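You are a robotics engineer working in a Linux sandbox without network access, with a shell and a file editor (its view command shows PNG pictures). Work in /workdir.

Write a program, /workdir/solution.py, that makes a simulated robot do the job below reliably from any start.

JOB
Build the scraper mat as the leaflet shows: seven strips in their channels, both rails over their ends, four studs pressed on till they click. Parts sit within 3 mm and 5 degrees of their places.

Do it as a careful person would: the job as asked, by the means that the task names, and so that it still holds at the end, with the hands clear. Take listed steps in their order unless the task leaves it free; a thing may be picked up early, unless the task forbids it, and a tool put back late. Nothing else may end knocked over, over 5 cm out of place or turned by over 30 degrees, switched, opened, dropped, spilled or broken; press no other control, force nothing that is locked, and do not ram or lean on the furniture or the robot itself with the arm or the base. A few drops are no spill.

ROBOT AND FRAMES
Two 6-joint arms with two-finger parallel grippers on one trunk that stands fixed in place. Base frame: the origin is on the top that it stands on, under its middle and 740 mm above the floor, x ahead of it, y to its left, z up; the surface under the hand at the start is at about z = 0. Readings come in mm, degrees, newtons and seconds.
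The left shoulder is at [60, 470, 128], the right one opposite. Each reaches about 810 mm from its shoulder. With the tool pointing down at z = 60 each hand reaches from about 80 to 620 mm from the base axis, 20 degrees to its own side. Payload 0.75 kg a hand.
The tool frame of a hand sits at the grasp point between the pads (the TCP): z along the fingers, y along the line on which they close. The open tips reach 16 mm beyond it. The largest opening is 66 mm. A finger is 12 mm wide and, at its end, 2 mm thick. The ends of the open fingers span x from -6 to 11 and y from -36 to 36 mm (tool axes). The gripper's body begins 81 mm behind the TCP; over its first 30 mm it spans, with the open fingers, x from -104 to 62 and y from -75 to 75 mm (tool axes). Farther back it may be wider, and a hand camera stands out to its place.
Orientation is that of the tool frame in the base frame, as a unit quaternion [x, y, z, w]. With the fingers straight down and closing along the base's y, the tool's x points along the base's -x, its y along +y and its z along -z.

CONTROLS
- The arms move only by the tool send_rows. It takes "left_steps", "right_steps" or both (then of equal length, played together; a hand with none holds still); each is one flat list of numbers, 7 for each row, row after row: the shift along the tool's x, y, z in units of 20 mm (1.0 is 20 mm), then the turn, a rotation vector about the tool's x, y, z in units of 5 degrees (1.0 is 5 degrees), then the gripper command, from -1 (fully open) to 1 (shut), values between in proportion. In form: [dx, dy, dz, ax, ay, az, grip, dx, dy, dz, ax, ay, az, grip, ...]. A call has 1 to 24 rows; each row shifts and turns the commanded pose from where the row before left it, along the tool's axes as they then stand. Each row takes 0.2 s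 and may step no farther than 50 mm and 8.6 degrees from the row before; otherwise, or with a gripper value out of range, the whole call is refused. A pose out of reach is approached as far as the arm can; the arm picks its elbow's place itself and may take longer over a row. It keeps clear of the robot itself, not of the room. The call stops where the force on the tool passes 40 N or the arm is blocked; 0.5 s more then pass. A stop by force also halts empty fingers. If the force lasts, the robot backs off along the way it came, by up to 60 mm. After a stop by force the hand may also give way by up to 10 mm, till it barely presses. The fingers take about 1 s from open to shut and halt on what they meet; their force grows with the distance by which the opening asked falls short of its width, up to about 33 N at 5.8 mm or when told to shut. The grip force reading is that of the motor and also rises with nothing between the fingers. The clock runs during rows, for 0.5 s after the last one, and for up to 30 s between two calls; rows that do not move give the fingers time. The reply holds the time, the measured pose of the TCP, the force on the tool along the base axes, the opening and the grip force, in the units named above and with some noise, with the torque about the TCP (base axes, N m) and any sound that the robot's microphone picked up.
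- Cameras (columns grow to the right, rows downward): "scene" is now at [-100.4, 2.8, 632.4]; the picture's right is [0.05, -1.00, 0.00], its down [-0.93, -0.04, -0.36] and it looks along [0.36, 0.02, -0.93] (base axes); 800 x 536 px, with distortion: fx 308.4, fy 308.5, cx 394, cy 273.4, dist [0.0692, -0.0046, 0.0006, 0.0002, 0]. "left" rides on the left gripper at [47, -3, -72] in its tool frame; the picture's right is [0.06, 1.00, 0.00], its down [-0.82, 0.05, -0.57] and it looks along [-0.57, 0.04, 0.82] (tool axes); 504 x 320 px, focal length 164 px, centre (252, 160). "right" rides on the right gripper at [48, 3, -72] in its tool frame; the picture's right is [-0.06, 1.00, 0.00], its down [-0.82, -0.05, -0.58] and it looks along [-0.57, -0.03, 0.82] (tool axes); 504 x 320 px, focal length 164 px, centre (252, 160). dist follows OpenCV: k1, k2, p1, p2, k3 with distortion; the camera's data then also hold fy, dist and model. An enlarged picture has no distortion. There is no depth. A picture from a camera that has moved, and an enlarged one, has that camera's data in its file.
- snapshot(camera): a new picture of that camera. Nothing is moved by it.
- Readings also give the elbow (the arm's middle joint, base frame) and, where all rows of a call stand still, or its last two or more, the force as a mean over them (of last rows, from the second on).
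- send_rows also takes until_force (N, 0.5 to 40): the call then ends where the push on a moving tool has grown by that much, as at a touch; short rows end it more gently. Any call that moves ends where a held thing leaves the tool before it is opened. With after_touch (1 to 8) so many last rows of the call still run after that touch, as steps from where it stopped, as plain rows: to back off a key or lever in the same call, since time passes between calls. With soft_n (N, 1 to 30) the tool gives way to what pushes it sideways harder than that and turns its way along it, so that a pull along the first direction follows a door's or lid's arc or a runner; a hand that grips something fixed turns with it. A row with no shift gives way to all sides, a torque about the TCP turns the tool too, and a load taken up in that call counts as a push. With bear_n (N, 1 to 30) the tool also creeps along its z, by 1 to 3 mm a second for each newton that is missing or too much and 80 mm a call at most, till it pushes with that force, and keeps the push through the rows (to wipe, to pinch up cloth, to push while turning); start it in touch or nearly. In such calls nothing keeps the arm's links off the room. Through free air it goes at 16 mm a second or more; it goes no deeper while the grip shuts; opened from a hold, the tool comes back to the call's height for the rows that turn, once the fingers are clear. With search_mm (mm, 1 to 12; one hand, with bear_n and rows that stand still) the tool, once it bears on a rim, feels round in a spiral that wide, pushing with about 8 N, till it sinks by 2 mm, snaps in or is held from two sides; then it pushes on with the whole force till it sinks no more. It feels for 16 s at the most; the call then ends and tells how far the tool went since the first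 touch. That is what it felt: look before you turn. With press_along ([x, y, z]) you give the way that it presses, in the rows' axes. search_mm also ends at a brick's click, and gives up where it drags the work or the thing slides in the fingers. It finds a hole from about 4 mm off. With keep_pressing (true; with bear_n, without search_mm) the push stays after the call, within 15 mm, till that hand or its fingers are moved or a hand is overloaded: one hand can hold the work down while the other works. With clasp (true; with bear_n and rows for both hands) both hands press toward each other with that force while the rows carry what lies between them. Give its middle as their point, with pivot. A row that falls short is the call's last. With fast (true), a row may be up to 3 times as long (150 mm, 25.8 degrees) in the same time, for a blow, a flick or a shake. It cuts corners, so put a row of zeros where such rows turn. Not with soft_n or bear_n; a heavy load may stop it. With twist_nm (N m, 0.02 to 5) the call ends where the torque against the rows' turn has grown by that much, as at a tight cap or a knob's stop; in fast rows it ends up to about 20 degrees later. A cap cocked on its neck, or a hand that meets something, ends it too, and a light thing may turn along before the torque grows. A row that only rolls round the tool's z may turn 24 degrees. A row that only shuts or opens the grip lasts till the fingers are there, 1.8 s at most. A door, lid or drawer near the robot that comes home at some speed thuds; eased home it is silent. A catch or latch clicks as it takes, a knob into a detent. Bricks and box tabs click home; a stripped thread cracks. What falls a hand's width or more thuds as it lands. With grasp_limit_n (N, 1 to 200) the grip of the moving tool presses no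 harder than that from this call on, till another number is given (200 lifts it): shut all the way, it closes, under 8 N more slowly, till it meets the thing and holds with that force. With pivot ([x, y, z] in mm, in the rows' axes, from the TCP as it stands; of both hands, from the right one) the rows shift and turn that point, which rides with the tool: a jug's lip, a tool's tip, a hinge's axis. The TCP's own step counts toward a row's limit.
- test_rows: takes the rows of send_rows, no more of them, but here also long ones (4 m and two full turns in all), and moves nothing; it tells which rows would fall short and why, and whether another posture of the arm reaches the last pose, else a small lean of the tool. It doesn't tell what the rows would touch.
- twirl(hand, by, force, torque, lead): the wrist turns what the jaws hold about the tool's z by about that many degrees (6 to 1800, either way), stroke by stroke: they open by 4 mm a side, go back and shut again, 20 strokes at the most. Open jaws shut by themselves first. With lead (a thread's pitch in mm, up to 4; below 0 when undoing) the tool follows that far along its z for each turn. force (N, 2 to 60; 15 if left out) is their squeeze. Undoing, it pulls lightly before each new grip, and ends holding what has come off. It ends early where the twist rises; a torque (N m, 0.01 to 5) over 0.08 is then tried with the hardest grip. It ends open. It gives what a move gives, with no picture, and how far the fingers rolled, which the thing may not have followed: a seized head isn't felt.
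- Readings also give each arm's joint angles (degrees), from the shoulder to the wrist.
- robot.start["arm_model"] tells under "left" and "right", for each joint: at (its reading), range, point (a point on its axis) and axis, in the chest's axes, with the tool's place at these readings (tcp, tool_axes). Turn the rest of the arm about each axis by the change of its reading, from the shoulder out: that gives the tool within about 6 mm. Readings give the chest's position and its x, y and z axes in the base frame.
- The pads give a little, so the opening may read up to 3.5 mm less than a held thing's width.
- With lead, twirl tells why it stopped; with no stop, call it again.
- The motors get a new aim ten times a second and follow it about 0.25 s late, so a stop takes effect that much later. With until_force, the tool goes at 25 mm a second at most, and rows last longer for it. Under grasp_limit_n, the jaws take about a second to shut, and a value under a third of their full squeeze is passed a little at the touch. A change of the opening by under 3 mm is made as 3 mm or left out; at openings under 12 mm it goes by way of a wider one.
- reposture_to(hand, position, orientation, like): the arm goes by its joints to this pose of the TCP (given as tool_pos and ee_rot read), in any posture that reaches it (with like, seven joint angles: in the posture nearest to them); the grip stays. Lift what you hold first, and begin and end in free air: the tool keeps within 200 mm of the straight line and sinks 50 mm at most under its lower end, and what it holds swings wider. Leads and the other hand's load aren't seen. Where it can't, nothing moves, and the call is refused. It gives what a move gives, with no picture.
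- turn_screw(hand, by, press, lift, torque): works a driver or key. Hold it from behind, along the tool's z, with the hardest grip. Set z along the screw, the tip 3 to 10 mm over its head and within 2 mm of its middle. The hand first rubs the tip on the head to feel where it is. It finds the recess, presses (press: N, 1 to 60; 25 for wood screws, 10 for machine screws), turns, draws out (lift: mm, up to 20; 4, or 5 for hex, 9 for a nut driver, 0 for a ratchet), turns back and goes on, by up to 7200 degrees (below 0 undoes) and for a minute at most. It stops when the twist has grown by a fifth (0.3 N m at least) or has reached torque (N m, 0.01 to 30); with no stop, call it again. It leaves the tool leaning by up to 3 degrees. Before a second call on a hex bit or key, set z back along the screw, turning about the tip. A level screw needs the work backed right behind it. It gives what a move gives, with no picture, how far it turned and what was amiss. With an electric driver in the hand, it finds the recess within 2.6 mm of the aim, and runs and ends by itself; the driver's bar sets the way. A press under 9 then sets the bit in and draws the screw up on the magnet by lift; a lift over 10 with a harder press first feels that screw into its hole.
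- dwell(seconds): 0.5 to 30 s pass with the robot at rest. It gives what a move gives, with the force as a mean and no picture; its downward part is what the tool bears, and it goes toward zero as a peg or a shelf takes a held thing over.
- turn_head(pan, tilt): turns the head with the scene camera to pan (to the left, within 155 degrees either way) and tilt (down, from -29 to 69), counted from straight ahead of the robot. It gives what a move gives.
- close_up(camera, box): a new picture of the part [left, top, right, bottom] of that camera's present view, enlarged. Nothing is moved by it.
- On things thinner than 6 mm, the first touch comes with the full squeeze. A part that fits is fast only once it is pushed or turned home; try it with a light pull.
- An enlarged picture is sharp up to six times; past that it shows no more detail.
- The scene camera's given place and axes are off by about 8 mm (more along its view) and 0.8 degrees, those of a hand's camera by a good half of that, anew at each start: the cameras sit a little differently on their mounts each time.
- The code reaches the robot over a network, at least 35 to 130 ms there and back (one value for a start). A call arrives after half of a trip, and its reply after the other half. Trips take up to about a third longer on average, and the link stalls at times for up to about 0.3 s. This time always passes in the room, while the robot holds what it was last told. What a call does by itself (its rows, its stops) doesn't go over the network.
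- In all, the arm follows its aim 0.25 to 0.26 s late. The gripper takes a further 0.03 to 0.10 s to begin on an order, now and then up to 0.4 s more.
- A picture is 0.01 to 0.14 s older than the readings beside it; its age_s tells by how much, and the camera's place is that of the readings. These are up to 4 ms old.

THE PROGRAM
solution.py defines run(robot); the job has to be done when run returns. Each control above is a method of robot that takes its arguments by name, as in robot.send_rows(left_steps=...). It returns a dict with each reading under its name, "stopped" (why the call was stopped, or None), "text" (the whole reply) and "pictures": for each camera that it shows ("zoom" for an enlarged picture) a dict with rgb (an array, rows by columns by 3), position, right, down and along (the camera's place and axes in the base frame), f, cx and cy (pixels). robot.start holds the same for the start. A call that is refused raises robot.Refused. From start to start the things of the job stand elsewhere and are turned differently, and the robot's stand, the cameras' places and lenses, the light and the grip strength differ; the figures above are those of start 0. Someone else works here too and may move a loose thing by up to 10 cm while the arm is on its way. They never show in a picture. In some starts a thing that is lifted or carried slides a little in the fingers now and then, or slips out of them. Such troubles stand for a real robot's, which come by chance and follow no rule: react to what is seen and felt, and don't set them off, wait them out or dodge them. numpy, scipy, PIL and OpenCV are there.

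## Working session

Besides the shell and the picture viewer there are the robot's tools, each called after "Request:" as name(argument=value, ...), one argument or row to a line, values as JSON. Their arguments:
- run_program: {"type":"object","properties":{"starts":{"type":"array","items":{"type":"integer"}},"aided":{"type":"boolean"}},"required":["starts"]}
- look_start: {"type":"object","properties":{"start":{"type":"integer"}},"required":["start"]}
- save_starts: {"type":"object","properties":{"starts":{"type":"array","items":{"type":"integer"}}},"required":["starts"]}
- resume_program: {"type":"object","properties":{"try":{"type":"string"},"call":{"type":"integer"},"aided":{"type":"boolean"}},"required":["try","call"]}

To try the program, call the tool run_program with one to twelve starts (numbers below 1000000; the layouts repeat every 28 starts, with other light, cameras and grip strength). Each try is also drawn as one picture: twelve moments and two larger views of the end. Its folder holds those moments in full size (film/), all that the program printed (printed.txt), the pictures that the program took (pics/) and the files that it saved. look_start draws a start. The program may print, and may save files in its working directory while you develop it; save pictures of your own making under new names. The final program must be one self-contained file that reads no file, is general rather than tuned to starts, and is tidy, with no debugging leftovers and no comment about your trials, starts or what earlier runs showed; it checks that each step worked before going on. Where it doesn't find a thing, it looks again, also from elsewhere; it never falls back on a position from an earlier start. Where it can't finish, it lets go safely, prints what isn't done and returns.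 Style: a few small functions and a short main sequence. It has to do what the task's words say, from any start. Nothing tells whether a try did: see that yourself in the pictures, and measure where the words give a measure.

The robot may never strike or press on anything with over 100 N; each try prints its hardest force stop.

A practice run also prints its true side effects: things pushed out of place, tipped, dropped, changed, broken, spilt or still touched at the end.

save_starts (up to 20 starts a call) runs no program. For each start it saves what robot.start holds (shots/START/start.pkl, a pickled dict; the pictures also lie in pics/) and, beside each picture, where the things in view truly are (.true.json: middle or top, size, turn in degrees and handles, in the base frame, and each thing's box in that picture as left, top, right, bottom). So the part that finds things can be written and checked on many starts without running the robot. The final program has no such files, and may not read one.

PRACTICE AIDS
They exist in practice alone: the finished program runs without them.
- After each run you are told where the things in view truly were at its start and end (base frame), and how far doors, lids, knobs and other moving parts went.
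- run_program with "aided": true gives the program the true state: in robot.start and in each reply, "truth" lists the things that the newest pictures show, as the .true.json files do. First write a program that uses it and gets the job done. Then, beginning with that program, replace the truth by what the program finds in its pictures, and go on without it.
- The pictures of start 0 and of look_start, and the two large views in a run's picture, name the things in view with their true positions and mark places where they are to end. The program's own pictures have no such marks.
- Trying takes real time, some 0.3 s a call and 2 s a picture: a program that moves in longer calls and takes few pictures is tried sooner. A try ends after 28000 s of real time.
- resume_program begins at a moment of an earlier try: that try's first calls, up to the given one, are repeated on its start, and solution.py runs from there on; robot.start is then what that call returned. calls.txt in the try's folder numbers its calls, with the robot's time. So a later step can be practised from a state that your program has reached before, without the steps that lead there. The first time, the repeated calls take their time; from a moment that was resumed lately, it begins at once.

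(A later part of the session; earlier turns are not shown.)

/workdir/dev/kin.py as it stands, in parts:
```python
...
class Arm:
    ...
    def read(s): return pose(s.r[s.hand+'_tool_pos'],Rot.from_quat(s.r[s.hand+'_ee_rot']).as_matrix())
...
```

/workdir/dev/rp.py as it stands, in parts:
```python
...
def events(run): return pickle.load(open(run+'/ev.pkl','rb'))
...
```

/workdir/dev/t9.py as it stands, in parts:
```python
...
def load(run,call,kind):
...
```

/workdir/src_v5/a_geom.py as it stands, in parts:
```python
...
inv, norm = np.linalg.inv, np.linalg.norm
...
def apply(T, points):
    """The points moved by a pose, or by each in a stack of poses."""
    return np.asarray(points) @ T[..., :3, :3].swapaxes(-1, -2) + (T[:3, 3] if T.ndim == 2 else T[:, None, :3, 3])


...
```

Request:
run_program(
  starts=[170,171,173,174,175,176,177,180,181,183,190,193],
)

```text
start 170: the program ran to its end; ended at 839 s after 676 calls; force stops 3, the hardest at 40 N; side effects: none; picture: runs/020_start170/film.png
truly, at the start (base frame, mm): grey felt strip middle [311.0, -154.0, 11.0], turned -96.0 degrees; black brush strip middle [337.0, 301.0, 11.0], turned -92.0 degrees; red felt strip middle [443.0, 417.0, 11.0], turned -91.0 degrees; green felt strip middle [343.0, -212.0, 11.0], turned -88.0 degrees; red felt strip middle [323.0, -83.0, 11.0], turned -89.0 degrees; black brush strip middle [320.0, 505.0, 11.0], turned -89.0 degrees; grey felt strip middle [259.0, 353.0, 11.0], turned -91.0 degrees; locking rail middle [364.0, 601.0, 4.0], turned -14.0 degrees; locking rail middle [379.0, -330.0, 4.0], turned 178.0 degrees; yellow press stud middle [358.0, -269.0, 6.0], turned -121.0 degrees; yellow press stud middle [537.0, -198.0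, 6.0], turned 10.0 degrees; yellow press stud middle [461.0, -160.0, 6.0], turned 55.0 degrees; yellow press stud middle [164.0, -159.0, 6.0], turned 114.0 degrees; rubber mat bed middle [345.0, 100.0, 14.0], turned -90.0 degrees; leaflet middle [595.0, 123.0, 133.0], turned -91.0 degrees
truly, at the end (base frame, mm): grey felt strip middle [346.0, -7.0, 16.0], turned -90.0 degrees; black brush strip middle [345.0, 30.0, 16.0], turned -90.0 degrees; red felt strip middle [347.0, 138.0, 16.0], turned -90.0 degrees; green felt strip middle [346.0, 101.0, 16.0], turned 90.0 degrees; red felt strip middle [346.0, 66.0, 16.0], turned 90.0 degrees; black brush strip middle [347.0, 173.0, 16.0], turned -90.0 degrees; grey felt strip middle [346.0, 210.0, 16.0], turned -90.0 degrees; locking rail middle [454.0, 100.0, 16.0], turned -90.0 degrees; locking rail middle [238.0, 102.0, 16.0], turned -90.0 degrees; yellow press stud middle [238.0, 240.0, 26.0], turned -165.0 degrees; yellow press stud middle [453.0, -37.0, 26.0], turned 39.0 degrees; yellow press stud middle [237.0, -36.0, 26.0], turned 119.0 degrees; yellow press stud middle [454.0, 239.0, 26.0], turned 177.0 degrees
rail: stopped in row 5 (left hand): the held thing left the tool; the commanded pose is now the measured one
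rail: stopped in row 5 (right hand): the held thing left the tool; the commanded pose is now the measured one
stud: stopped in row 3 (right hand): the force on the tool passed its limit at 40 N (the readings are from after the stop); the commanded pose is now the measured one
stud: stopped in row 3 (right hand): the force on the tool passed its limit at 40 N (the readings are from after the stop); the commanded pose is now the measured one
stud: stopped in row 3 (right hand): the force on the tool passed its limit at 40 N (the readings are from after the stop); the commanded pose is now the measured one

start 171: the program ran to its end; ended at 821 s after 675 calls; force stops 2, the hardest at 40 N; side effects: none; picture: runs/020_start171/film.png
truly, at the start (base frame, mm): grey felt strip middle [332.0, -203.0, 11.0], turned -93.0 degrees; black brush strip middle [228.0, 234.0, 11.0], turned -90.0 degrees; red felt strip middle [315.0, 359.0, 11.0], turned -89.0 degrees; green felt strip middle [340.0, -260.0, 11.0], turned -90.0 degrees; red felt strip middle [281.0, -138.0, 11.0], turned -86.0 degrees; black brush strip middle [362.0, 414.0, 11.0], turned -89.0 degrees; grey felt strip middle [413.0, 303.0, 11.0], turned -86.0 degrees; locking rail middle [364.0, 544.0, 4.0], turned -146.0 degrees; locking rail middle [445.0, -325.0, 4.0], turned -2.0 degrees; yellow press stud middle [574.0, -240.0, 6.0], turned -2.0 degrees; yellow press stud middle [89.0, -231.0, 6.0], turned -138.0 degrees; yellow press stud middle [177.0, -392.0, 6.0], turned -156.0 degrees; yellow press stud middle [503.0, -20.0, 6.0], turned 161.0 degrees; rubber mat bed middle [345.0, 50.0, 14.0], turned -90.0 degrees; leaflet middle [629.0, 50.0, 133.0], turned -90.0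 degrees
truly, at the end (base frame, mm): grey felt strip middle [343.0, -57.0, 16.0], turned -90.0 degrees; black brush strip middle [343.0, -20.0, 16.0], turned -90.0 degrees; red felt strip middle [345.0, 88.0, 16.0], turned -90.0 degrees; green felt strip middle [345.0, 52.0, 16.0], turned 90.0 degrees; red felt strip middle [345.0, 16.0, 16.0], turned 90.0 degrees; black brush strip middle [344.0, 124.0, 16.0], turned -90.0 degrees; grey felt strip middle [344.0, 160.0, 16.0], turned -90.0 degrees; locking rail middle [452.0, 51.0, 16.0], turned 90.0 degrees; locking rail middle [236.0, 52.0, 16.0], turned 90.0 degrees; yellow press stud middle [452.0, -87.0, 26.0], turned -37.0 degrees; yellow press stud middle [452.0, 189.0, 26.0], turned 126.0 degrees; yellow press stud middle [236.0, 190.0, 26.0], turned -153.0 degrees; yellow press stud middle [236.0, -86.0, 26.0], turned -176.0 degrees
green: stopped in row 6 (left hand): the held thing left the tool; the commanded pose is now the measured one
stud: stopped in row 3 (right hand): the force on the tool passed its limit at 40 N (the readings are from after the stop); the commanded pose is now the measured one
stud: stopped in row 3 (right hand): the force on the tool passed its limit at 40 N (the readings are from after the stop); the commanded pose is now the measured one

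start 173: the program ran to its end; ended at 626 s after 522 calls; force stops 0; side effects: none; picture: runs/020_start173/film.png
truly, at the start (base frame, mm): grey felt strip middle [167.0, -145.0, 11.0], turned 92.0 degrees; black brush strip middle [349.0, 300.0, 11.0], turned -89.0 degrees; red felt strip middle [358.0, 452.0, 11.0], turned -94.0 degrees; green felt strip middle [449.0, -178.0, 11.0], turned -111.0 degrees; red felt strip middle [186.0, -89.0, 11.0], turned 93.0 degrees; black brush strip middle [330.0, 534.0, 11.0], turned -79.0 degrees; grey felt strip middle [408.0, 359.0, 11.0], turned -85.0 degrees; locking rail middle [437.0, 655.0, 4.0], turned 0.0 degrees; locking rail middle [364.0, -335.0, 4.0], turned 1.0 degrees; yellow press stud middle [329.0, -271.0, 6.0], turned -33.0 degrees; yellow press stud middle [184.0, 27.0, 6.0], turned -146.0 degrees; yellow press stud middle [269.0, -284.0, 6.0], turned 15.0 degrees; yellow press stud middle [500.0, -262.0, 6.0], turned -105.0 degrees; rubber mat bed middle [345.0, 100.0, 14.0], turned -90.0 degrees; leaflet middle [605.0, 103.0, 133.0], turned -91.0 degrees
truly, at the end (base frame, mm): grey felt strip middle [345.0, -6.0, 16.0], turned 90.0 degrees; black brush strip middle [344.0, 31.0, 16.0], turned -90.0 degrees; red felt strip middle [346.0, 138.0, 16.0], turned -90.0 degrees; green felt strip middle [346.0, 103.0, 16.0], turned 90.0 degrees; red felt strip middle [345.0, 67.0, 16.0], turned -90.0 degrees; black brush strip middle [344.0, 175.0, 16.0], turned -90.0 degrees; grey felt strip middle [345.0, 211.0, 16.0], turned -90.0 degrees; locking rail middle [453.0, 102.0, 16.0], turned -90.0 degrees; locking rail middle [238.0, 103.0, 16.0], turned 90.0 degrees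; yellow press stud middle [237.0, 240.0, 26.0], turned 58.0 degrees; yellow press stud middle [453.0, 240.0, 26.0], turned -141.0 degrees; yellow press stud middle [237.0, -36.0, 26.0], turned 45.0 degrees; yellow press stud middle [453.0, -36.0, 26.0], turned -81.0 degrees

start 174: the program ran to its end; ended at 706 s after 592 calls; force stops 1, the hardest at 40 N; side effects: none; picture: runs/020_start174/film.png
truly, at the start (base frame, mm): grey felt strip middle [505.0, -273.0, 11.0], turned -81.0 degrees; black brush strip middle [288.0, 296.0, 11.0], turned -87.0 degrees; red felt strip middle [459.0, 409.0, 11.0], turned -93.0 degrees; green felt strip middle [241.0, -187.0, 11.0], turned -69.0 degrees; red felt strip middle [354.0, -85.0, 11.0], turned -88.0 degrees; black brush strip middle [315.0, 485.0, 11.0], turned -86.0 degrees; grey felt strip middle [397.0, 352.0, 11.0], turned -93.0 degrees; locking rail middle [437.0, 605.0, 4.0], turned -25.0 degrees; locking rail middle [518.0, -376.0, 4.0], turned 179.0 degrees; yellow press stud middle [277.0, -320.0, 6.0], turned -61.0 degrees; yellow press stud middle [96.0, -151.0, 6.0], turned 59.0 degrees; yellow press stud middle [410.0, -197.0, 6.0], turned 26.0 degrees; yellow press stud middle [154.0, -279.0, 6.0], turned 95.0 degrees; rubber mat bed middle [345.0, 100.0, 14.0], turned -90.0 degrees; leaflet middle [602.0, 75.0, 133.0], turned -88.0 degrees
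truly, at the end (base frame, mm): grey felt strip middle [345.0, -8.0, 16.0], turned -90.0 degrees; black brush strip middle [345.0, 29.0, 16.0], turned -90.0 degrees; red felt strip middle [345.0, 137.0, 16.0], turned -90.0 degrees; green felt strip middle [345.0, 101.0, 16.0], turned 91.0 degrees; red felt strip middle [346.0, 65.0, 16.0], turned 91.0 degrees; black brush strip middle [344.0, 173.0, 16.0], turned -90.0 degrees; grey felt strip middle [344.0, 209.0, 16.0], turned -89.0 degrees; locking rail middle [453.0, 101.0, 16.0], turned -90.0 degrees; locking rail middle [237.0, 100.0, 16.0], turned -90.0 degrees; yellow press stud middle [238.0, -38.0, 26.0], turned -29.0 degrees; yellow press stud middle [452.0, 239.0, 26.0], turned 119.0 degrees; yellow press stud middle [454.0, -37.0, 26.0], turned 53.0 degrees; yellow press stud middle [236.0, 238.0, 26.0], turned 150.0 degrees
stud: stopped in row 3 (right hand): the force on the tool passed its limit at 40 N (the readings are from after the stop); the commanded pose is now the measured one

start 175: the program ran to its end; ended at 709 s after 576 calls; force stops 1, the hardest at 40 N; side effects: none; picture: runs/020_start175/film.png
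truly, at the start (base frame, mm): grey felt strip middle [322.0, -149.0, 11.0], turned -93.0 degrees; black brush strip middle [301.0, 285.0, 11.0], turned -87.0 degrees; red felt strip middle [357.0, 415.0, 11.0], turned -89.0 degrees; green felt strip middle [486.0, -200.0, 11.0], turned 179.0 degrees; red felt strip middle [340.0, -100.0, 11.0], turned -90.0 degrees; black brush strip middle [383.0, 474.0, 11.0], turned -97.0 degrees; grey felt strip middle [457.0, 360.0, 11.0], turned -84.0 degrees; locking rail middle [299.0, 585.0, 4.0], turned -14.0 degrees; locking rail middle [432.0, -437.0, 4.0], turned -28.0 degrees; yellow press stud middle [246.0, -210.0, 6.0], turned -14.0 degrees; yellow press stud middle [152.0, -11.0, 6.0], turned 83.0 degrees; yellow press stud middle [166.0, -212.0, 6.0], turned -6.0 degrees; yellow press stud middle [320.0, -215.0, 6.0], turned 13.0 degrees; rubber mat bed middle [345.0, 100.0, 14.0], turned -90.0 degrees; leaflet middle [622.0, 87.0, 133.0], turned -89.0 degrees
truly, at the end (base frame, mm): grey felt strip middle [344.0, -7.0, 16.0], turned -90.0 degrees; black brush strip middle [345.0, 30.0, 16.0], turned -90.0 degrees; red felt strip middle [345.0, 137.0, 16.0], turned -90.0 degrees; green felt strip middle [345.0, 102.0, 16.0], turned -90.0 degrees; red felt strip middle [345.0, 66.0, 16.0], turned 90.0 degrees; black brush strip middle [344.0, 174.0, 16.0], turned -90.0 degrees; grey felt strip middle [345.0, 210.0, 16.0], turned -90.0 degrees; locking rail middle [452.0, 102.0, 16.0], turned -90.0 degrees; locking rail middle [236.0, 101.0, 16.0], turned 90.0 degrees; yellow press stud middle [236.0, 239.0, 26.0], turned -73.0 degrees; yellow press stud middle [452.0, 240.0, 26.0], turned 91.0 degrees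; yellow press stud middle [453.0, -36.0, 26.0], turned -51.0 degrees; yellow press stud middle [237.0, -37.0, 26.0], turned 13.0 degrees
red: it is no longer there
stud: stopped in row 2 (right hand): the force on the tool passed its limit at 40 N (the readings are from after the stop); the commanded pose is now the measured one

start 176: the program ran to its end; ended at 763 s after 641 calls; force stops 1, the hardest at 40 N; side effects: none; picture: runs/020_start176/film.png
truly, at the start (base frame, mm): grey felt strip middle [377.0, -186.0, 11.0], turned -71.0 degrees; black brush strip middle [318.0, 308.0, 11.0], turned -88.0 degrees; red felt strip middle [358.0, 419.0, 11.0], turned -90.0 degrees; green felt strip middle [68.0, -202.0, 11.0], turned -175.0 degrees; red felt strip middle [365.0, -91.0, 11.0], turned -97.0 degrees; black brush strip middle [303.0, 491.0, 11.0], turned -73.0 degrees; grey felt strip middle [353.0, 374.0, 11.0], turned -87.0 degrees; locking rail middle [501.0, 592.0, 4.0], turned -1.0 degrees; locking rail middle [360.0, -325.0, 4.0], turned 0.0 degrees; yellow press stud middle [211.0, -140.0, 6.0], turned -79.0 degrees; yellow press stud middle [330.0, -278.0, 6.0], turned -3.0 degrees; yellow press stud middle [530.0, -280.0, 6.0], turned -117.0 degrees; yellow press stud middle [420.0, -430.0, 6.0], turned 50.0 degrees; rubber mat bed middle [345.0, 100.0, 14.0], turned -90.0 degrees; leaflet middle [611.0, 213.0, 133.0], turned -94.0 degrees
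truly, at the end (base frame, mm): grey felt strip middle [345.0, -6.0, 16.0], turned -90.0 degrees; black brush strip middle [345.0, 31.0, 16.0], turned -90.0 degrees; red felt strip middle [346.0, 139.0, 16.0], turned -90.0 degrees; green felt strip middle [346.0, 103.0, 16.0], turned -90.0 degrees; red felt strip middle [346.0, 67.0, 16.0], turned 90.0 degrees; black brush strip middle [345.0, 175.0, 16.0], turned -90.0 degrees; grey felt strip middle [344.0, 211.0, 16.0], turned -90.0 degrees; locking rail middle [453.0, 103.0, 16.0], turned -90.0 degrees; locking rail middle [237.0, 103.0, 16.0], turned 90.0 degrees; yellow press stud middle [453.0, 241.0, 26.0], turned -24.0 degrees; yellow press stud middle [454.0, -35.0, 26.0], turned 22.0 degrees; yellow press stud middle [237.0, 240.0, 26.0], turned -29.0 degrees; yellow press stud middle [238.0, -36.0, 26.0], turned 109.0 degrees
stud: stopped in row 3 (right hand): the force on the tool passed its limit at 40 N (the readings are from after the stop); the commanded pose is now the measured one

start 177: the program ran to its end; ended at 882 s after 742 calls; force stops 0; side effects: none; picture: runs/020_start177/film.png
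truly, at the start (base frame, mm): grey felt strip middle [317.0, -251.0, 11.0], turned -87.0 degrees; black brush strip middle [355.0, 180.0, 11.0], turned -88.0 degrees; red felt strip middle [380.0, 309.0, 11.0], turned -87.0 degrees; green felt strip middle [167.0, -319.0, 11.0], turned -90.0 degrees; red felt strip middle [331.0, -185.0, 11.0], turned -91.0 degrees; black brush strip middle [359.0, 375.0, 11.0], turned -84.0 degrees; grey felt strip middle [335.0, 244.0, 11.0], turned -88.0 degrees; locking rail middle [332.0, 490.0, 4.0], turned 23.0 degrees; locking rail middle [470.0, -427.0, 4.0], turned -39.0 degrees; yellow press stud middle [40.0, -89.0, 6.0], turned -104.0 degrees; yellow press stud middle [613.0, -207.0, 6.0], turned 170.0 degrees; yellow press stud middle [604.0, -262.0, 6.0], turned 102.0 degrees; yellow press stud middle [135.0, -270.0, 6.0], turned -160.0 degrees
truly, at the end (base frame, mm): grey felt strip middle [345.0, -108.0, 16.0], turned -90.0 degrees; black brush strip middle [345.0, -73.0, 16.0], turned 90.0 degrees; red felt strip middle [344.0, 36.0, 16.0], turned -90.0 degrees; green felt strip middle [345.0, 0.0, 16.0], turned 90.0 degrees; red felt strip middle [345.0, -37.0, 16.0], turned -90.0 degrees; black brush strip middle [344.0, 72.0, 16.0], turned -90.0 degrees; grey felt strip middle [344.0, 108.0, 16.0], turned -90.0 degrees; locking rail middle [453.0, 0.0, 16.0], turned 90.0 degrees; locking rail middle [236.0, -1.0, 16.0], turned 90.0 degrees; yellow press stud middle [453.0, -138.0, 26.0], turned 111.0 degrees; yellow press stud middle [237.0, -139.0, 26.0], turned -6.0 degrees; yellow press stud middle [236.0, 137.0, 26.0], turned 133.0 degrees; yellow press stud middle [452.0, 138.0, 26.0], turned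 -104.0 degrees
brush: stopped in row 5 (right hand): the held thing left the tool; the commanded pose is now the measured one
grey: stopped in row 6 (right hand): the held thing left the tool; the commanded pose is now the measured one
rail: stopped in row 23 (right hand): the held thing left the tool; the commanded pose is now the measured one

start 180: the program ran to its end; ended at 791 s after 665 calls; force stops 0; side effects: none; picture: runs/020_start180/film.png
truly, at the start (base frame, mm): grey felt strip middle [322.0, -165.0, 11.0], turned -92.0 degrees; black brush strip middle [336.0, 291.0, 11.0], turned -90.0 degrees; red felt strip middle [316.0, 406.0, 11.0], turned 92.0 degrees; green felt strip middle [340.0, -210.0, 11.0], turned -90.0 degrees; red felt strip middle [336.0, -100.0, 11.0], turned -96.0 degrees; black brush strip middle [432.0, 463.0, 11.0], turned -84.0 degrees; grey felt strip middle [359.0, 341.0, 11.0], turned -90.0 degrees; locking rail middle [378.0, 550.0, 4.0], turned -6.0 degrees; locking rail middle [179.0, -274.0, 4.0], turned -173.0 degrees; yellow press stud middle [301.0, -355.0, 6.0], turned -105.0 degrees; yellow press stud middle [380.0, -294.0, 6.0], turned 69.0 degrees; yellow press stud middle [318.0, -419.0, 6.0], turned -74.0 degrees; yellow press stud middle [228.0, -428.0, 6.0], turned -104.0 degrees; rubber mat bed middle [345.0, 100.0, 14.0], turned -90.0 degrees; leaflet middle [618.0, 114.0, 133.0], turned -91.0 degrees
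truly, at the end (base frame, mm): grey felt strip middle [345.0, -7.0, 16.0], turned -90.0 degrees; black brush strip middle [345.0, 29.0, 16.0], turned -90.0 degrees; red felt strip middle [346.0, 137.0, 16.0], turned 90.0 degrees; green felt strip middle [346.0, 101.0, 16.0], turned 90.0 degrees; red felt strip middle [346.0, 65.0, 16.0], turned 90.0 degrees; black brush strip middle [345.0, 173.0, 16.0], turned -90.0 degrees; grey felt strip middle [346.0, 209.0, 16.0], turned -90.0 degrees; locking rail middle [453.0, 102.0, 16.0], turned -90.0 degrees; locking rail middle [237.0, 102.0, 16.0], turned -90.0 degrees; yellow press stud middle [453.0, -37.0, 26.0], turned -15.0 degrees; yellow press stud middle [237.0, 239.0, 26.0], turned 41.0 degrees; yellow press stud middle [453.0, 239.0, 26.0], turned -76.0 degrees; yellow press stud middle [237.0, -37.0, 26.0], turned -71.0 degrees
green: it is no longer there

start 181: the program ran to its end; ended at 840 s after 728 calls; force stops 2, the hardest at 40 N; side effects: none; picture: runs/020_start181/film.png
truly, at the start (base frame, mm): grey felt strip middle [389.0, -157.0, 11.0], turned -86.0 degrees; black brush strip middle [370.0, 298.0, 11.0], turned -80.0 degrees; red felt strip middle [339.0, 416.0, 11.0], turned -91.0 degrees; green felt strip middle [273.0, -243.0, 11.0], turned -93.0 degrees; red felt strip middle [247.0, -88.0, 11.0], turned -91.0 degrees; black brush strip middle [432.0, 488.0, 11.0], turned -85.0 degrees; grey felt strip middle [359.0, 364.0, 11.0], turned -90.0 degrees; locking rail middle [421.0, 604.0, 4.0], turned -156.0 degrees; locking rail middle [583.0, -303.0, 4.0], turned -86.0 degrees; yellow press stud middle [429.0, -304.0, 6.0], turned -70.0 degrees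; yellow press stud middle [95.0, 74.0, 6.0], turned -78.0 degrees; yellow press stud middle [194.0, -187.0, 6.0], turned 123.0 degrees; yellow press stud middle [523.0, -388.0, 6.0], turned -84.0 degrees; rubber mat bed middle [345.0, 100.0, 14.0], turned -90.0 degrees; leaflet middle [622.0, 102.0, 133.0], turned -90.0 degrees
truly, at the end (base frame, mm): grey felt strip middle [345.0, -6.0, 16.0], turned -90.0 degrees; black brush strip middle [344.0, 31.0, 16.0], turned -90.0 degrees; red felt strip middle [345.0, 139.0, 16.0], turned -90.0 degrees; green felt strip middle [345.0, 103.0, 16.0], turned 90.0 degrees; red felt strip middle [345.0, 67.0, 16.0], turned -90.0 degrees; black brush strip middle [345.0, 175.0, 16.0], turned -90.0 degrees; grey felt strip middle [345.0, 211.0, 16.0], turned -90.0 degrees; locking rail middle [453.0, 102.0, 16.0], turned 90.0 degrees; locking rail middle [237.0, 103.0, 16.0], turned -90.0 degrees; yellow press stud middle [237.0, 241.0, 26.0], turned -3.0 degrees; yellow press stud middle [453.0, 241.0, 26.0], turned -48.0 degrees; yellow press stud middle [453.0, -35.0, 26.0], turned 111.0 degrees; yellow press stud middle [237.0, -35.0, 26.0], turned -19.0 degrees
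red: it is no longer there
rail: it doesn't go over the pins
stud: stopped in row 3 (right hand): the force on the tool passed its limit at 40 N (the readings are from after the stop); the commanded pose is now the measured one
stud: stopped in row 3 (right hand): the force on the tool passed its limit at 40 N (the readings are from after the stop); the commanded pose is now the measured one

start 183: the program ran to its end; ended at 847 s after 690 calls; force stops 0; side effects: none; picture: runs/020_start183/film.png
truly, at the start (base frame, mm): grey felt strip middle [302.0, -154.0, 11.0], turned -87.0 degrees; black brush strip middle [338.0, 304.0, 11.0], turned -92.0 degrees; red felt strip middle [352.0, 420.0, 11.0], turned -92.0 degrees; green felt strip middle [419.0, -239.0, 11.0], turned 101.0 degrees; red felt strip middle [333.0, -94.0, 11.0], turned 85.0 degrees; black brush strip middle [327.0, 591.0, 11.0], turned 89.0 degrees; grey felt strip middle [320.0, 361.0, 11.0], turned -96.0 degrees; locking rail middle [322.0, 502.0, 4.0], turned -11.0 degrees; locking rail middle [460.0, -352.0, 4.0], turned -2.0 degrees; yellow press stud middle [275.0, -344.0, 6.0], turned 136.0 degrees; yellow press stud middle [149.0, -207.0, 6.0], turned -143.0 degrees; yellow press stud middle [460.0, -162.0, 6.0], turned -52.0 degrees; yellow press stud middle [195.0, -227.0, 6.0], turned -94.0 degrees; rubber mat bed middle [345.0, 100.0, 14.0], turned -90.0 degrees; leaflet middle [621.0, 118.0, 133.0], turned -88.0 degrees
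truly, at the end (base frame, mm): grey felt strip middle [344.0, -7.0, 16.0], turned -90.0 degrees; black brush strip middle [345.0, 30.0, 16.0], turned -90.0 degrees; red felt strip middle [345.0, 138.0, 16.0], turned -90.0 degrees; green felt strip middle [345.0, 102.0, 16.0], turned -90.0 degrees; red felt strip middle [345.0, 66.0, 16.0], turned -90.0 degrees; black brush strip middle [344.0, 174.0, 16.0], turned 90.0 degrees; grey felt strip middle [345.0, 210.0, 16.0], turned -90.0 degrees; locking rail middle [453.0, 101.0, 16.0], turned -90.0 degrees; locking rail middle [237.0, 102.0, 16.0], turned 90.0 degrees; yellow press stud middle [453.0, 240.0, 26.0], turned -125.0 degrees; yellow press stud middle [237.0, -36.0, 26.0], turned -152.0 degrees; yellow press stud middle [237.0, 240.0, 26.0], turned -82.0 degrees; yellow press stud middle [453.0, -36.0, 26.0], turned -99.0 degrees
red: stopped in row 6 (left hand): the held thing left the tool; the commanded pose is now the measured one
rail: the hand's camera doesn't show what it should
rail: stopped in row 5 (right hand): the held thing left the tool; the commanded pose is now the measured one
rail: stopped in row 4 (right hand): the held thing left the tool; the commanded pose is now the measured one
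rail: the part doesn't show in the fingers

start 190: the program ran to its end; ended at 664 s after 559 calls; force stops 0; side effects: none; picture: runs/020_start190/film.png
truly, at the start (base frame, mm): grey felt strip middle [350.0, -197.0, 11.0], turned -88.0 degrees; black brush strip middle [305.0, 231.0, 11.0], turned -92.0 degrees; red felt strip middle [417.0, 380.0, 11.0], turned -94.0 degrees; green felt strip middle [337.0, -298.0, 11.0], turned -119.0 degrees; red felt strip middle [283.0, -135.0, 11.0], turned -91.0 degrees; black brush strip middle [416.0, 452.0, 11.0], turned -99.0 degrees; grey felt strip middle [458.0, 321.0, 11.0], turned 89.0 degrees; locking rail middle [439.0, 609.0, 4.0], turned -177.0 degrees; locking rail middle [365.0, -440.0, 4.0], turned -10.0 degrees; yellow press stud middle [146.0, 82.0, 6.0], turned -53.0 degrees; yellow press stud middle [142.0, -34.0, 6.0], turned -178.0 degrees; yellow press stud middle [593.0, -215.0, 6.0], turned 69.0 degrees; yellow press stud middle [98.0, -94.0, 6.0], turned -125.0 degrees; rubber mat bed middle [345.0, 50.0, 14.0], turned -90.0 degrees; leaflet middle [616.0, 52.0, 133.0], turned -88.0 degrees
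truly, at the end (base frame, mm): grey felt strip middle [346.0, -58.0, 16.0], turned -90.0 degrees; black brush strip middle [346.0, -21.0, 16.0], turned 90.0 degrees; red felt strip middle [346.0, 87.0, 16.0], turned -90.0 degrees; green felt strip middle [346.0, 51.0, 16.0], turned 90.0 degrees; red felt strip middle [346.0, 14.0, 16.0], turned 90.0 degrees; black brush strip middle [346.0, 123.0, 16.0], turned -90.0 degrees; grey felt strip middle [345.0, 159.0, 16.0], turned 90.0 degrees; locking rail middle [453.0, 50.0, 16.0], turned 90.0 degrees; locking rail middle [237.0, 50.0, 16.0], turned 90.0 degrees; yellow press stud middle [237.0, 189.0, 26.0], turned -25.0 degrees; yellow press stud middle [453.0, 189.0, 26.0], turned -145.0 degrees; yellow press stud middle [237.0, -87.0, 26.0], turned -109.0 degrees; yellow press stud middle [453.0, -87.0, 26.0], turned -180.0 degrees

start 193: the program ran to its end; ended at 725 s after 588 calls; force stops 0; side effects: none; picture: runs/020_start193/film.png
truly, at the start (base frame, mm): grey felt strip middle [330.0, -240.0, 11.0], turned -90.0 degrees; black brush strip middle [307.0, 188.0, 11.0], turned -88.0 degrees; red felt strip middle [246.0, 302.0, 11.0], turned 89.0 degrees; green felt strip middle [349.0, -324.0, 11.0], turned 87.0 degrees; red felt strip middle [341.0, -191.0, 11.0], turned -93.0 degrees; black brush strip middle [443.0, 374.0, 11.0], turned -92.0 degrees; grey felt strip middle [328.0, 249.0, 11.0], turned -94.0 degrees; locking rail middle [313.0, 477.0, 4.0], turned -15.0 degrees; locking rail middle [483.0, -413.0, 4.0], turned -8.0 degrees; yellow press stud middle [182.0, -320.0, 6.0], turned 115.0 degrees; yellow press stud middle [503.0, -136.0, 6.0], turned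 92.0 degrees; yellow press stud middle [555.0, -270.0, 6.0], turned -93.0 degrees; yellow press stud middle [620.0, -290.0, 6.0], turned -135.0 degrees; rubber mat bed middle [345.0, 0.0, 14.0], turned -90.0 degrees; leaflet middle [629.0, 0.0, 133.0], turned -90.0 degrees
truly, at the end (base frame, mm): grey felt strip middle [345.0, -109.0, 16.0], turned -90.0 degrees; black brush strip middle [345.0, -73.0, 16.0], turned 90.0 degrees; red felt strip middle [346.0, 35.0, 16.0], turned 90.0 degrees; green felt strip middle [346.0, -1.0, 16.0], turned 90.0 degrees; red felt strip middle [346.0, -37.0, 16.0], turned -90.0 degrees; black brush strip middle [346.0, 72.0, 16.0], turned -90.0 degrees; grey felt strip middle [345.0, 108.0, 16.0], turned -90.0 degrees; locking rail middle [237.0, -1.0, 16.0], turned -90.0 degrees; locking rail middle [453.0, 0.0, 16.0], turned 90.0 degrees; yellow press stud middle [453.0, 137.0, 26.0], turned 124.0 degrees; yellow press stud middle [453.0, -139.0, 26.0], turned 29.0 degrees; yellow press stud middle [237.0, 137.0, 26.0], turned -93.0 degrees; yellow press stud middle [237.0, -139.0, 26.0], turned 45.0 degrees
stud: it is no longer there
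```

```bash
cd /workdir; for d in runs/020_*; do echo "$d snaps $(grep -c 'heard: snap' $d/log.txt) $(grep -o 'heard: [a-z ,]*' $d/log.txt | grep -v snap | sort | uniq -c | tr '\n' ' ') :: $(grep -E 'PUSH.*CLICK' $d/log.txt | grep -v 'PUSH 0' | awk '{print $3}' | tr '\n' ' ')"; done; grep -E "PRESS|PUSH|STOPPED|heard" runs/020_start170/log.txt | cut -c1-130 | tail -75
```

```text
runs/020_start170 snaps 4  :: 13 16 13 31 
runs/020_start171 snaps 4  :: 19 22 22 22 
runs/020_start173 snaps 4  :: 16 19 22 19 
runs/020_start174 snaps 4  :: 16 19 31 19 
runs/020_start175 snaps 4  :: 19 22 16 19 
runs/020_start176 snaps 4  :: 28 25 10 22 
runs/020_start177 snaps 4  :: 28 22 22 19 
runs/020_start180 snaps 4  :: 22 19 25 19 
runs/020_start181 snaps 4  :: 25 19 16 22 
runs/020_start183 snaps 4  :: 22 16 25 22 
runs/020_start190 snaps 4  :: 16 16 16 19 
runs/020_start193 snaps 4  :: 19 16 19 25 
[298] STOPPED stopped in row 5 (left hand): the held thing left the tool; the commanded pose is now the measured one
[345] STOPPED stopped in row 5 (right hand): the held thing left the tool; the commanded pose is now the measured one
[436] PRESS
[443] PUSH 10 [ 3.8 -3.1 17.4] [447.5 236.4  31.6] 
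[444] TEXT heard: snap
[444] PUSH 13 [ 6.5 -5.2 16.6] [447.3 236.5  31.1] CLICK
[445] PUSH 0 [ 3.8 -1.7 -5.3] [449.1 236.8  32.5] CLICK
[446] PRESS -> True
[499] PRESS
[509] PUSH 10 [ 5.5 -7.3 19.3] [228.9 239.4  31.4] 
[510] PUSH 13 [ 4.2 -4.7 18.2] [229.  239.3  31.9] 
[511] TEXT heard: snap
[511] PUSH 16 [ 6.1 -6.4 17.7] [228.2 240.6  30.6] CLICK
[512] PUSH 0 [ 0.4 -0.4 -7.2] [228.4 240.2  31.5] CLICK
[513] PRESS -> True
[546] PRESS
[558] PUSH 10 [ 9.2  9.9 19.1] [443.9 -34.   29.4] 
[559] PUSH 13 [ 0.8  1.5 16.6] [443.8 -34.6  28.8] 
[560] PUSH 16 [ 7.3  7.5 21.2] [443.8 -34.6  28.8] 
[561] PUSH 19 [ 3.7  4.1 21.3] [444.1 -34.3  28.9] 
[562] PUSH 22 [11.3 10.7 26.5] [444.4 -34.6  29. ] 
[563] PUSH 25 [ 9.2  8.6 29.5] [444.2 -34.9  29.4] 
[564] PUSH 28 [ 7.3  7.7 30.8] [444.2 -34.9  29.4] 
[565] PUSH 31 [ 7.3  7.  33. ] [443.6 -34.4  29.3] 
[566] STOPPED stopped in row 3 (right hand): the force on the tool passed its limit at 40 N (the readings are from after the stop)
[566] PUSH 34 [-3.2 -3.8  0.3] [444.7 -35.4  30.6] 
[570] PRESS
[579] PUSH 10 [ 8.4  8.9 15.8] [443.6 -32.8  28.9] 
[580] PUSH 13 [ 4.2  4.7 17.9] [443.4 -32.9  29.5] 
[581] PUSH 16 [ 2.7  1.6 19.7] [443.6 -33.8  28.9] 
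[582] PUSH 19 [ 5.4  5.3 21.2] [443.  -33.3  28.9] 
[583] PUSH 22 [14.4 13.5 27.3] [443.4 -33.6  28.9] 
[584] PUSH 25 [15.1 13.8 30.4] [443.7 -33.7  28.5] 
[585] STOPPED stopped in row 3 (right hand): the force on the tool passed its limit at 40 N (the readings are from after the stop)
[585] PUSH 28 [-1.9 -3.4  0.9] [444.1 -33.3  29.7] 
[589] PRESS
[600] PUSH 10 [ 8.3  8.  19.4] [444.8 -32.8  28.8] 
[601] PUSH 13 [ 3.5  3.5 21.2] [445.  -33.   28.8] 
[602] PUSH 16 [ 7.9  8.6 24.3] [444.2 -33.   28.2] 
[603] PUSH 19 [ 2.3  2.1 23.9] [444.6 -33.2  28.4] 
[604] PUSH 22 [ 4.2  3.1 27.6] [444.5 -33.3  27.9] 
[605] PUSH 25 [ 5.6  6.1 29.9] [444.2 -33.6  27.7] 
[606] STOPPED stopped in row 3 (right hand): the force on the tool passed its limit at 40 N (the readings are from after the stop)
[606] PUSH 28 [-2.1 -2.6  1.4] [444.3 -32.7  29.3] 
[610] PRESS
[621] PUSH 10 [-1.6  0.3 15.1] [447.6 -35.7  30.3] 
[622] TEXT heard: snap
[622] PUSH 13 [ 3.4  7.3 20.2] [447.4 -35.6  29.5] CLICK
[623] PUSH 0 [-2.4 -1.2 -6.3] [449.1 -34.8  32.3] CLICK
[624] PRESS -> True
[654] PRESS
[666] PUSH 10 [1.5 4.5 8.8] [226.8 -37.1  29.3] 
[667] PUSH 13 [ 2.3  5.6 12.1] [226.6 -36.7  29.3] 
[668] PUSH 16 [ 5.4 10.4 17.9] [226.4 -37.   28.3] 
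[669] PUSH 19 [ 5.  14.  20.1] [226.5 -36.9  29.1] 
[670] PUSH 22 [ 5.2 13.3 21.6] [226.3 -37.4  28.7] 
[671] PUSH 25 [ 2.8  4.9 21.7] [226.4 -37.1  28.6] 
[672] PUSH 28 [ 4.6 11.7 24.9] [226.2 -37.6  28.2] 
[673] TEXT heard: snap
[673] PUSH 31 [ 6.4 13.8 28.4] [226.  -37.1  28.2] CLICK
[674] PUSH 0 [-0.1  0.7 -6.8] [227.9 -34.4  35.5] CLICK
[675] PRESS -> True
```

```bash
cd /workdir; cat > dev/t12.py <<'E'
exec(open('/workdir/dev/rp.py').read())
import re
rows=[]
for run in sorted(sum((glob.glob(f'runs/{r}_*') for r in sys.argv[1:]),[])):
    L={l['call']:l for l in pickle.load(open(run+'/log.pkl','rb'))};E=[e for e in events(run) if e['what']=='look']
    cur=None
    for line in open(run+'/log.txt'):
        m=re.match(r'\[(\d+)\] (PRESS|PUSH) ?(.*)',line)
        if not m: continue
        c=int(m[1])
        if m[2]=='PRESS' and not m[3]: cur=[];rows.append((run,cur))
        if m[2]=='PUSH' and not m[3].startswith('0 '):
            e=[e for e in E if e['call']<c][-1];studs=[T[:3,3] for k,T in e['marks'] if k=='stud'];h=L[c]['hand']
            tips=apply(h,[(3,0,0),(-4,0,0)]);tip=tips[tips[:,2].argmin()] if abs(tips[0,2]-tips[1,2])>.5 else tips.mean(0)
            s=min(studs,key=lambda s:norm(s-tip));sh=np.array([60,470 if L[c]['side']=='left' else -470]);r=s[:2]-sh;R=norm(r);r/=R;t=np.array([-r[1],r[0]])
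            F=np.array(L[c]['F']);d=(tip-s)[:2]
            cur.append((int(m[3].split()[0]),d@r,d@t,tip[2],F[:2]@r,F[:2]@t,F[2],'CLICK' in line,np.degrees(np.arccos(-h[2,2])),R,L[c]['side'][0],np.degrees(np.arctan2(h[:2,2]@t,h[:2,2]@r))))
for run,cur in rows:
    if not cur: continue
    a=cur[0];b=cur[-1] if cur[-1][7] or len(cur)<2 else cur[-2]
    if b[7] and b[0]<25 and 'all' not in sys.argv: continue
    print(run[-3:],a[10],'R%d lean %2.0f dir %4.0f'%(a[9],a[8],a[11]),'first r%5.1f t%5.1f z%5.1f'%a[1:4],'| N%d r%5.1f t%5.1f z%5.1f F %5.1f %5.1f %5.1f'%b[:7],'CLICK' if b[7] else 'STOP')
import numpy as np
ok=np.array([c[0][1:4]+c[-1][:7]+c[0][8:10] for r,c in rows if c and c[-1][7] and c[-1][0]<25]);print('easy',len(ok),ok.mean(0).round(1),ok.std(0).round(1))
E
python3 dev/t12.py 019 020
```

```text
143 r R422 lean  0 dir   18 first r  1.3 t -0.3 z 29.7 | N28 r  1.2 t -0.6 z 28.6 F  15.6   0.9  32.4 CLICK
144 r R583 lean 24 dir   12 first r  0.3 t -0.2 z 29.7 | N22 r -0.4 t  0.0 z 29.7 F   7.8   0.0  24.1 STOP
150 r R586 lean 23 dir   11 first r -0.3 t  0.3 z 30.4 | N25 r -0.6 t -0.1 z 30.8 F  12.7  -0.3  30.4 STOP
150 r R586 lean 24 dir  -18 first r  0.4 t -1.5 z 30.5 | N31 r -0.3 t -2.3 z 30.0 F  -6.9   0.1  -1.3 CLICK
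151 r R577 lean 24 dir   13 first r  0.9 t -0.1 z 29.6 | N31 r -0.1 t  0.2 z 28.9 F   0.0   1.6  30.4 STOP
154 l R445 lean  1 dir  -85 first r  0.5 t  1.2 z 29.2 | N25 r  0.1 t  0.4 z 27.9 F   2.0  -2.4  23.6 CLICK
154 r R579 lean 24 dir   10 first r  1.1 t -0.9 z 29.3 | N31 r  0.4 t -0.9 z 29.2 F  -8.8   1.1  -2.1 CLICK
159 r R508 lean  0 dir  -45 first r -2.5 t  2.7 z 27.6 | N31 r -2.0 t  2.2 z 27.4 F   2.5  -1.4  27.4 CLICK
163 l R462 lean  1 dir  -15 first r  2.0 t -1.9 z 30.5 | N25 r  1.5 t -1.5 z 29.6 F   7.9   0.5  22.5 CLICK
163 r R580 lean 24 dir   13 first r  0.8 t -1.8 z 28.7 | N22 r  0.7 t -0.8 z 29.2 F  14.1  -0.8  27.2 STOP
163 r R580 lean 24 dir   14 first r  1.9 t -0.5 z 29.9 | N25 r  1.6 t  0.2 z 28.5 F   1.7   0.6  27.4 CLICK
163 r R460 lean  0 dir   -5 first r -0.6 t -0.1 z 28.6 | N25 r -1.2 t -0.1 z 27.5 F  13.7  -0.1  28.8 CLICK
165 r R391 lean  0 dir   -4 first r  1.4 t -0.3 z 31.6 | N25 r  0.5 t -0.6 z 30.2 F   8.4  -1.1  28.1 CLICK
170 r R578 lean 24 dir   11 first r -0.7 t  0.6 z 28.2 | N31 r -1.2 t  0.6 z 28.1 F  10.1  -0.8  33.0 STOP
170 r R578 lean 24 dir   10 first r  0.4 t  1.6 z 27.7 | N25 r -0.2 t  1.0 z 27.3 F  20.3  -2.2  30.4 STOP
170 r R578 lean 24 dir   11 first r  1.4 t  0.8 z 27.6 | N25 r  0.4 t  0.7 z 26.5 F   8.3  -0.2  29.9 STOP
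170 r R465 lean  0 dir  145 first r -1.3 t -0.5 z 29.3 | N31 r -1.5 t  0.2 z 28.2 F  15.2  -1.0  28.4 CLICK
171 r R553 lean 12 dir   12 first r  0.3 t  0.4 z 27.1 | N25 r -0.0 t  1.0 z 27.0 F  21.7  -0.9  29.5 STOP
171 r R553 lean 12 dir   12 first r  0.3 t  0.5 z 26.5 | N28 r -1.2 t  0.8 z 25.8 F  19.2   0.4  28.6 STOP
174 r R587 lean 24 dir   14 first r  0.3 t -0.5 z 28.8 | N31 r  0.4 t  1.3 z 28.6 F  -1.6   0.5  -0.3 CLICK
175 r R593 lean 23 dir   11 first r -1.1 t -5.7 z 27.3 | N28 r -1.4 t -4.8 z 26.6 F  19.4  -2.0  34.3 STOP
176 l R470 lean  0 dir  152 first r -1.3 t  2.4 z 30.3 | N28 r -2.3 t  2.7 z 30.0 F  14.4   0.3  29.0 CLICK
176 l R303 lean  0 dir  -19 first r  2.3 t -0.4 z 32.3 | N25 r  1.0 t -0.7 z 31.0 F  10.7  -1.2  29.4 CLICK
176 r R591 lean 25 dir   14 first r  0.0 t  1.6 z 28.3 | N22 r -0.5 t  1.8 z 27.7 F  19.4   0.5  30.0 STOP
177 l R505 lean 12 dir  -20 first r  0.5 t -2.5 z 30.0 | N28 r -0.1 t -2.4 z 29.4 F  21.9   1.4  31.6 CLICK
180 r R578 lean 24 dir  -19 first r  1.6 t  0.8 z 31.9 | N25 r  1.3 t  0.6 z 30.9 F   9.1  -1.3  27.7 CLICK
181 l R467 lean  0 dir  146 first r -0.0 t  1.8 z 30.6 | N25 r  0.3 t  1.0 z 29.3 F  12.0  -1.6  28.7 CLICK
181 r R597 lean 24 dir   13 first r  1.8 t  1.9 z 30.8 | N28 r  0.7 t  2.0 z 30.7 F  17.1  -0.7  32.3 STOP
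181 r R596 lean 24 dir   13 first r  0.8 t  0.9 z 28.1 | N28 r  0.0 t  1.1 z 27.5 F   7.9  -0.1  28.4 STOP
183 r R583 lean 25 dir   12 first r  0.8 t  0.9 z 30.9 | N25 r -0.1 t  0.8 z 30.3 F  20.5  -1.1  31.8 CLICK
193 r R374 lean  0 dir   41 first r  0.1 t  0.8 z 31.4 | N25 r -0.9 t  0.8 z 30.3 F   6.0  -1.7  24.9 CLICK
easy 70 [  0.9   0.1  30.9  18.7   0.5   0.1  29.9   8.8  -0.1  23.1   4.1 437.3] [ 0.8  0.8  1.3  2.8  0.8  0.9  1.3  5.8  1.2  3.4  7.7 92.6]
```

```bash
cd /workdir; sed -i "s/for r in sys.argv\[1:\]/for r in sys.argv[1:] if r!='all'/" dev/t12.py; python3 dev/t12.py 018 019 020 all | awk '$3>"R540"' | cut -c1-130
```

```text
118 r R583 lean 12 dir   11 first r -1.8 t  0.4 z 27.3 | N25 r -1.7 t  0.3 z 27.8 F   4.6  -1.8  28.9 STOP
118 r R583 lean 12 dir   13 first r  1.7 t -0.2 z 28.4 | N22 r  0.5 t -0.8 z 27.2 F -12.3  -0.2  18.6 CLICK
122 r R583 lean 12 dir    9 first r  1.6 t  2.1 z 30.0 | N16 r  1.1 t  2.1 z 29.5 F -13.2   0.1  16.1 CLICK
122 l R542 lean 12 dir   12 first r  1.3 t  0.3 z 34.1 | N25 r  0.0 t -0.9 z 32.5 F  -3.1   0.3  22.9 CLICK
143 r R552 lean 12 dir   16 first r  1.6 t  1.0 z 30.5 | N16 r  1.3 t  0.9 z 29.9 F  15.1  -0.1  20.1 CLICK
144 r R583 lean 24 dir   12 first r  0.3 t -0.2 z 29.7 | N22 r -0.4 t  0.0 z 29.7 F   7.8   0.0  24.1 STOP
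144 r R582 lean 24 dir   11 first r  2.2 t  0.4 z 27.9 | N22 r  1.8 t  0.7 z 28.4 F  26.6  -0.6  28.6 CLICK
150 r R586 lean 23 dir   11 first r -0.3 t  0.3 z 30.4 | N25 r -0.6 t -0.1 z 30.8 F  12.7  -0.3  30.4 STOP
150 r R586 lean 24 dir  -18 first r  0.4 t -1.5 z 30.5 | N31 r -0.3 t -2.3 z 30.0 F  -6.9   0.1  -1.3 CLICK
151 r R577 lean 24 dir   13 first r  0.9 t -0.1 z 29.6 | N31 r -0.1 t  0.2 z 28.9 F   0.0   1.6  30.4 STOP
151 r R576 lean 24 dir  -20 first r  1.0 t -0.2 z 30.3 | N22 r  0.7 t  0.1 z 29.5 F  18.3  -0.2  26.4 CLICK
154 r R579 lean 24 dir   10 first r  1.1 t -0.9 z 29.3 | N31 r  0.4 t -0.9 z 29.2 F  -8.8   1.1  -2.1 CLICK
163 r R580 lean 24 dir   13 first r  0.8 t -1.8 z 28.7 | N22 r  0.7 t -0.8 z 29.2 F  14.1  -0.8  27.2 STOP
163 r R580 lean 24 dir   14 first r  1.9 t -0.5 z 29.9 | N25 r  1.6 t  0.2 z 28.5 F   1.7   0.6  27.4 CLICK
170 r R578 lean 24 dir   11 first r -0.7 t  0.6 z 28.2 | N31 r -1.2 t  0.6 z 28.1 F  10.1  -0.8  33.0 STOP
170 r R578 lean 24 dir   10 first r  0.4 t  1.6 z 27.7 | N25 r -0.2 t  1.0 z 27.3 F  20.3  -2.2  30.4 STOP
170 r R578 lean 24 dir   11 first r  1.4 t  0.8 z 27.6 | N25 r  0.4 t  0.7 z 26.5 F   8.3  -0.2  29.9 STOP
170 r R578 lean 24 dir  -19 first r  1.3 t -1.8 z 29.1 | N13 r  1.3 t -1.7 z 28.2 F   7.7   2.3  20.2 CLICK
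171 r R553 lean 12 dir   12 first r  0.3 t  0.4 z 27.1 | N25 r -0.0 t  1.0 z 27.0 F  21.7  -0.9  29.5 STOP
171 r R553 lean 12 dir   12 first r  0.3 t  0.5 z 26.5 | N28 r -1.2 t  0.8 z 25.8 F  19.2   0.4  28.6 STOP
171 r R552 lean 12 dir   45 first r  3.1 t  0.4 z 33.7 | N22 r  2.2 t  0.2 z 31.2 F   5.1   1.4  26.1 CLICK
173 r R571 lean 24 dir   11 first r  1.4 t -1.2 z 28.2 | N22 r  0.6 t -1.0 z 27.7 F  15.6   0.6  26.3 CLICK
174 r R587 lean 24 dir   14 first r  0.3 t -0.5 z 28.8 | N31 r  0.4 t  1.3 z 28.6 F  -1.6   0.5  -0.3 CLICK
175 r R593 lean 23 dir   11 first r -1.1 t -5.7 z 27.3 | N28 r -1.4 t -4.8 z 26.6 F  19.4  -2.0  34.3 STOP
175 r R593 lean 24 dir  -18 first r  1.7 t  1.7 z 30.6 | N16 r  1.5 t  1.4 z 30.2 F  12.2  -0.3  22.6 CLICK
176 r R591 lean 25 dir   14 first r  0.0 t  1.6 z 28.3 | N22 r -0.5 t  1.8 z 27.7 F  19.4   0.5  30.0 STOP
176 r R591 lean 24 dir   15 first r  0.5 t  0.4 z 27.2 | N10 r  0.5 t  0.4 z 27.2 F  -7.2   1.5  11.6 CLICK
180 r R578 lean 24 dir  -19 first r  1.6 t  0.8 z 31.9 | N25 r  1.3 t  0.6 z 30.9 F   9.1  -1.3  27.7 CLICK
181 r R597 lean 24 dir   13 first r  1.8 t  1.9 z 30.8 | N28 r  0.7 t  2.0 z 30.7 F  17.1  -0.7  32.3 STOP
181 r R596 lean 24 dir   13 first r  0.8 t  0.9 z 28.1 | N28 r  0.0 t  1.1 z 27.5 F   7.9  -0.1  28.4 STOP
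181 r R596 lean 24 dir  -17 first r  2.5 t  0.2 z 30.8 | N16 r  1.8 t  0.5 z 29.1 F   4.8   0.8  19.1 CLICK
183 r R583 lean 25 dir   12 first r  0.8 t  0.9 z 30.9 | N25 r -0.1 t  0.8 z 30.3 F  20.5  -1.1  31.8 CLICK
190 r R543 lean 12 dir  -11 first r  1.2 t -0.1 z 30.4 | N16 r  0.7 t -0.0 z 29.3 F  15.6   0.8  24.0 CLICK
easy 82 [  1.    0.1  30.8  18.6   0.6   0.1  29.9   8.4  -0.   22.7   4.3 439.1] [ 0.8  0.8  1.3  3.   0.8  0.9  1.3  6.7  1.2  3
```

```bash
cd /workdir; cat >> dev/t12.py <<'E'
if 'all' in sys.argv:
  D=[]
  for run,c in rows:
    if c:
        b=c[-1] if c[-1][7] or len(c)<2 else c[-2]
        D.append((int(run[-3:]),c[0][1],c[0][2],b[0]+(0 if b[7] else 6),max(x[6] for x in c),c[0][8],c[0][9],np.mean([x[4] for x in c[:-1]] or [c[0][4]]),b[7]))
  D=np.array(D)
  for name,sel in(('upright',D[:,5]<5),('lean',D[:,5]>5)):
    for lo,hi in((-3,-.5),(-.5,.3),(.3,.8),(.8,1.3),(1.3,1.8),(1.8,5)):
        s=D[sel&(D[:,1]>=lo)&(D[:,1]<hi)];print('##',name,lo,hi,len(s),'N %.1f Fz %.1f Fr %.1f click %.2f'%tuple(s[:,[3,4,7,8]].mean(0)) if len(s) else '')
    for lo,hi in((0,.5),(.5,1),(1,1.5),(1.5,6)):
        s=D[sel&(abs(D[:,2])>=lo)&(abs(D[:,2])<hi)];print('## |t|',name,lo,hi,len(s),'N %.1f Fz %.1f Fr %.1f click %.2f'%tuple(s[:,[3,4,7,8]].mean(0)) if len(s) else '')
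E
python3 dev/t12.py 018 019 020 all | grep '##'
```

```text
## upright -3 -0.5 7 N 23.7 Fz 25.8 Fr 8.5 click 1.00
## upright -0.5 0.3 16 N 20.5 Fz 24.8 Fr 7.7 click 1.00
## upright 0.3 0.8 15 N 19.0 Fz 23.2 Fr 6.2 click 1.00
## upright 0.8 1.3 18 N 19.8 Fz 24.5 Fr 5.5 click 1.00
## upright 1.3 1.8 11 N 19.3 Fz 24.9 Fr 5.2 click 1.00
## upright 1.8 5 9 N 21.0 Fz 25.1 Fr 5.8 click 1.00
## |t| upright 0 0.5 39 N 20.0 Fz 24.9 Fr 5.7 click 1.00
## |t| upright 0.5 1 20 N 19.3 Fz 23.4 Fr 6.6 click 1.00
## |t| upright 1 1.5 8 N 20.9 Fz 24.1 Fr 6.7 click 1.00
## |t| upright 1.5 6 9 N 22.7 Fz 26.2 Fr 8.2 click 1.00
## lean -3 -0.5 4 N 32.5 Fz 30.6 Fr 6.5 click 0.25
## lean -0.5 0.3 9 N 28.0 Fz 27.9 Fr 8.1 click 0.33
## lean 0.3 0.8 8 N 26.9 Fz 26.8 Fr 6.9 click 0.62
## lean 0.8 1.3 9 N 23.3 Fz 26.7 Fr 5.4 click 0.89
## lean 1.3 1.8 10 N 21.1 Fz 23.6 Fr 4.0 click 0.80
## lean 1.8 5 7 N 21.6 Fz 26.0 Fr 6.6 click 1.00
## |t| lean 0 0.5 23 N 24.3 Fz 25.6 Fr 5.1 click 0.74
## |t| lean 0.5 1 10 N 25.9 Fz 27.2 Fr 7.9 click 0.60
## |t| lean 1 1.5 2 N 22.0 Fz 25.0 Fr 9.3 click 1.00
## |t| lean 1.5 6 12 N 25.5 Fz 27.9 Fr 6.2 click 0.58
```

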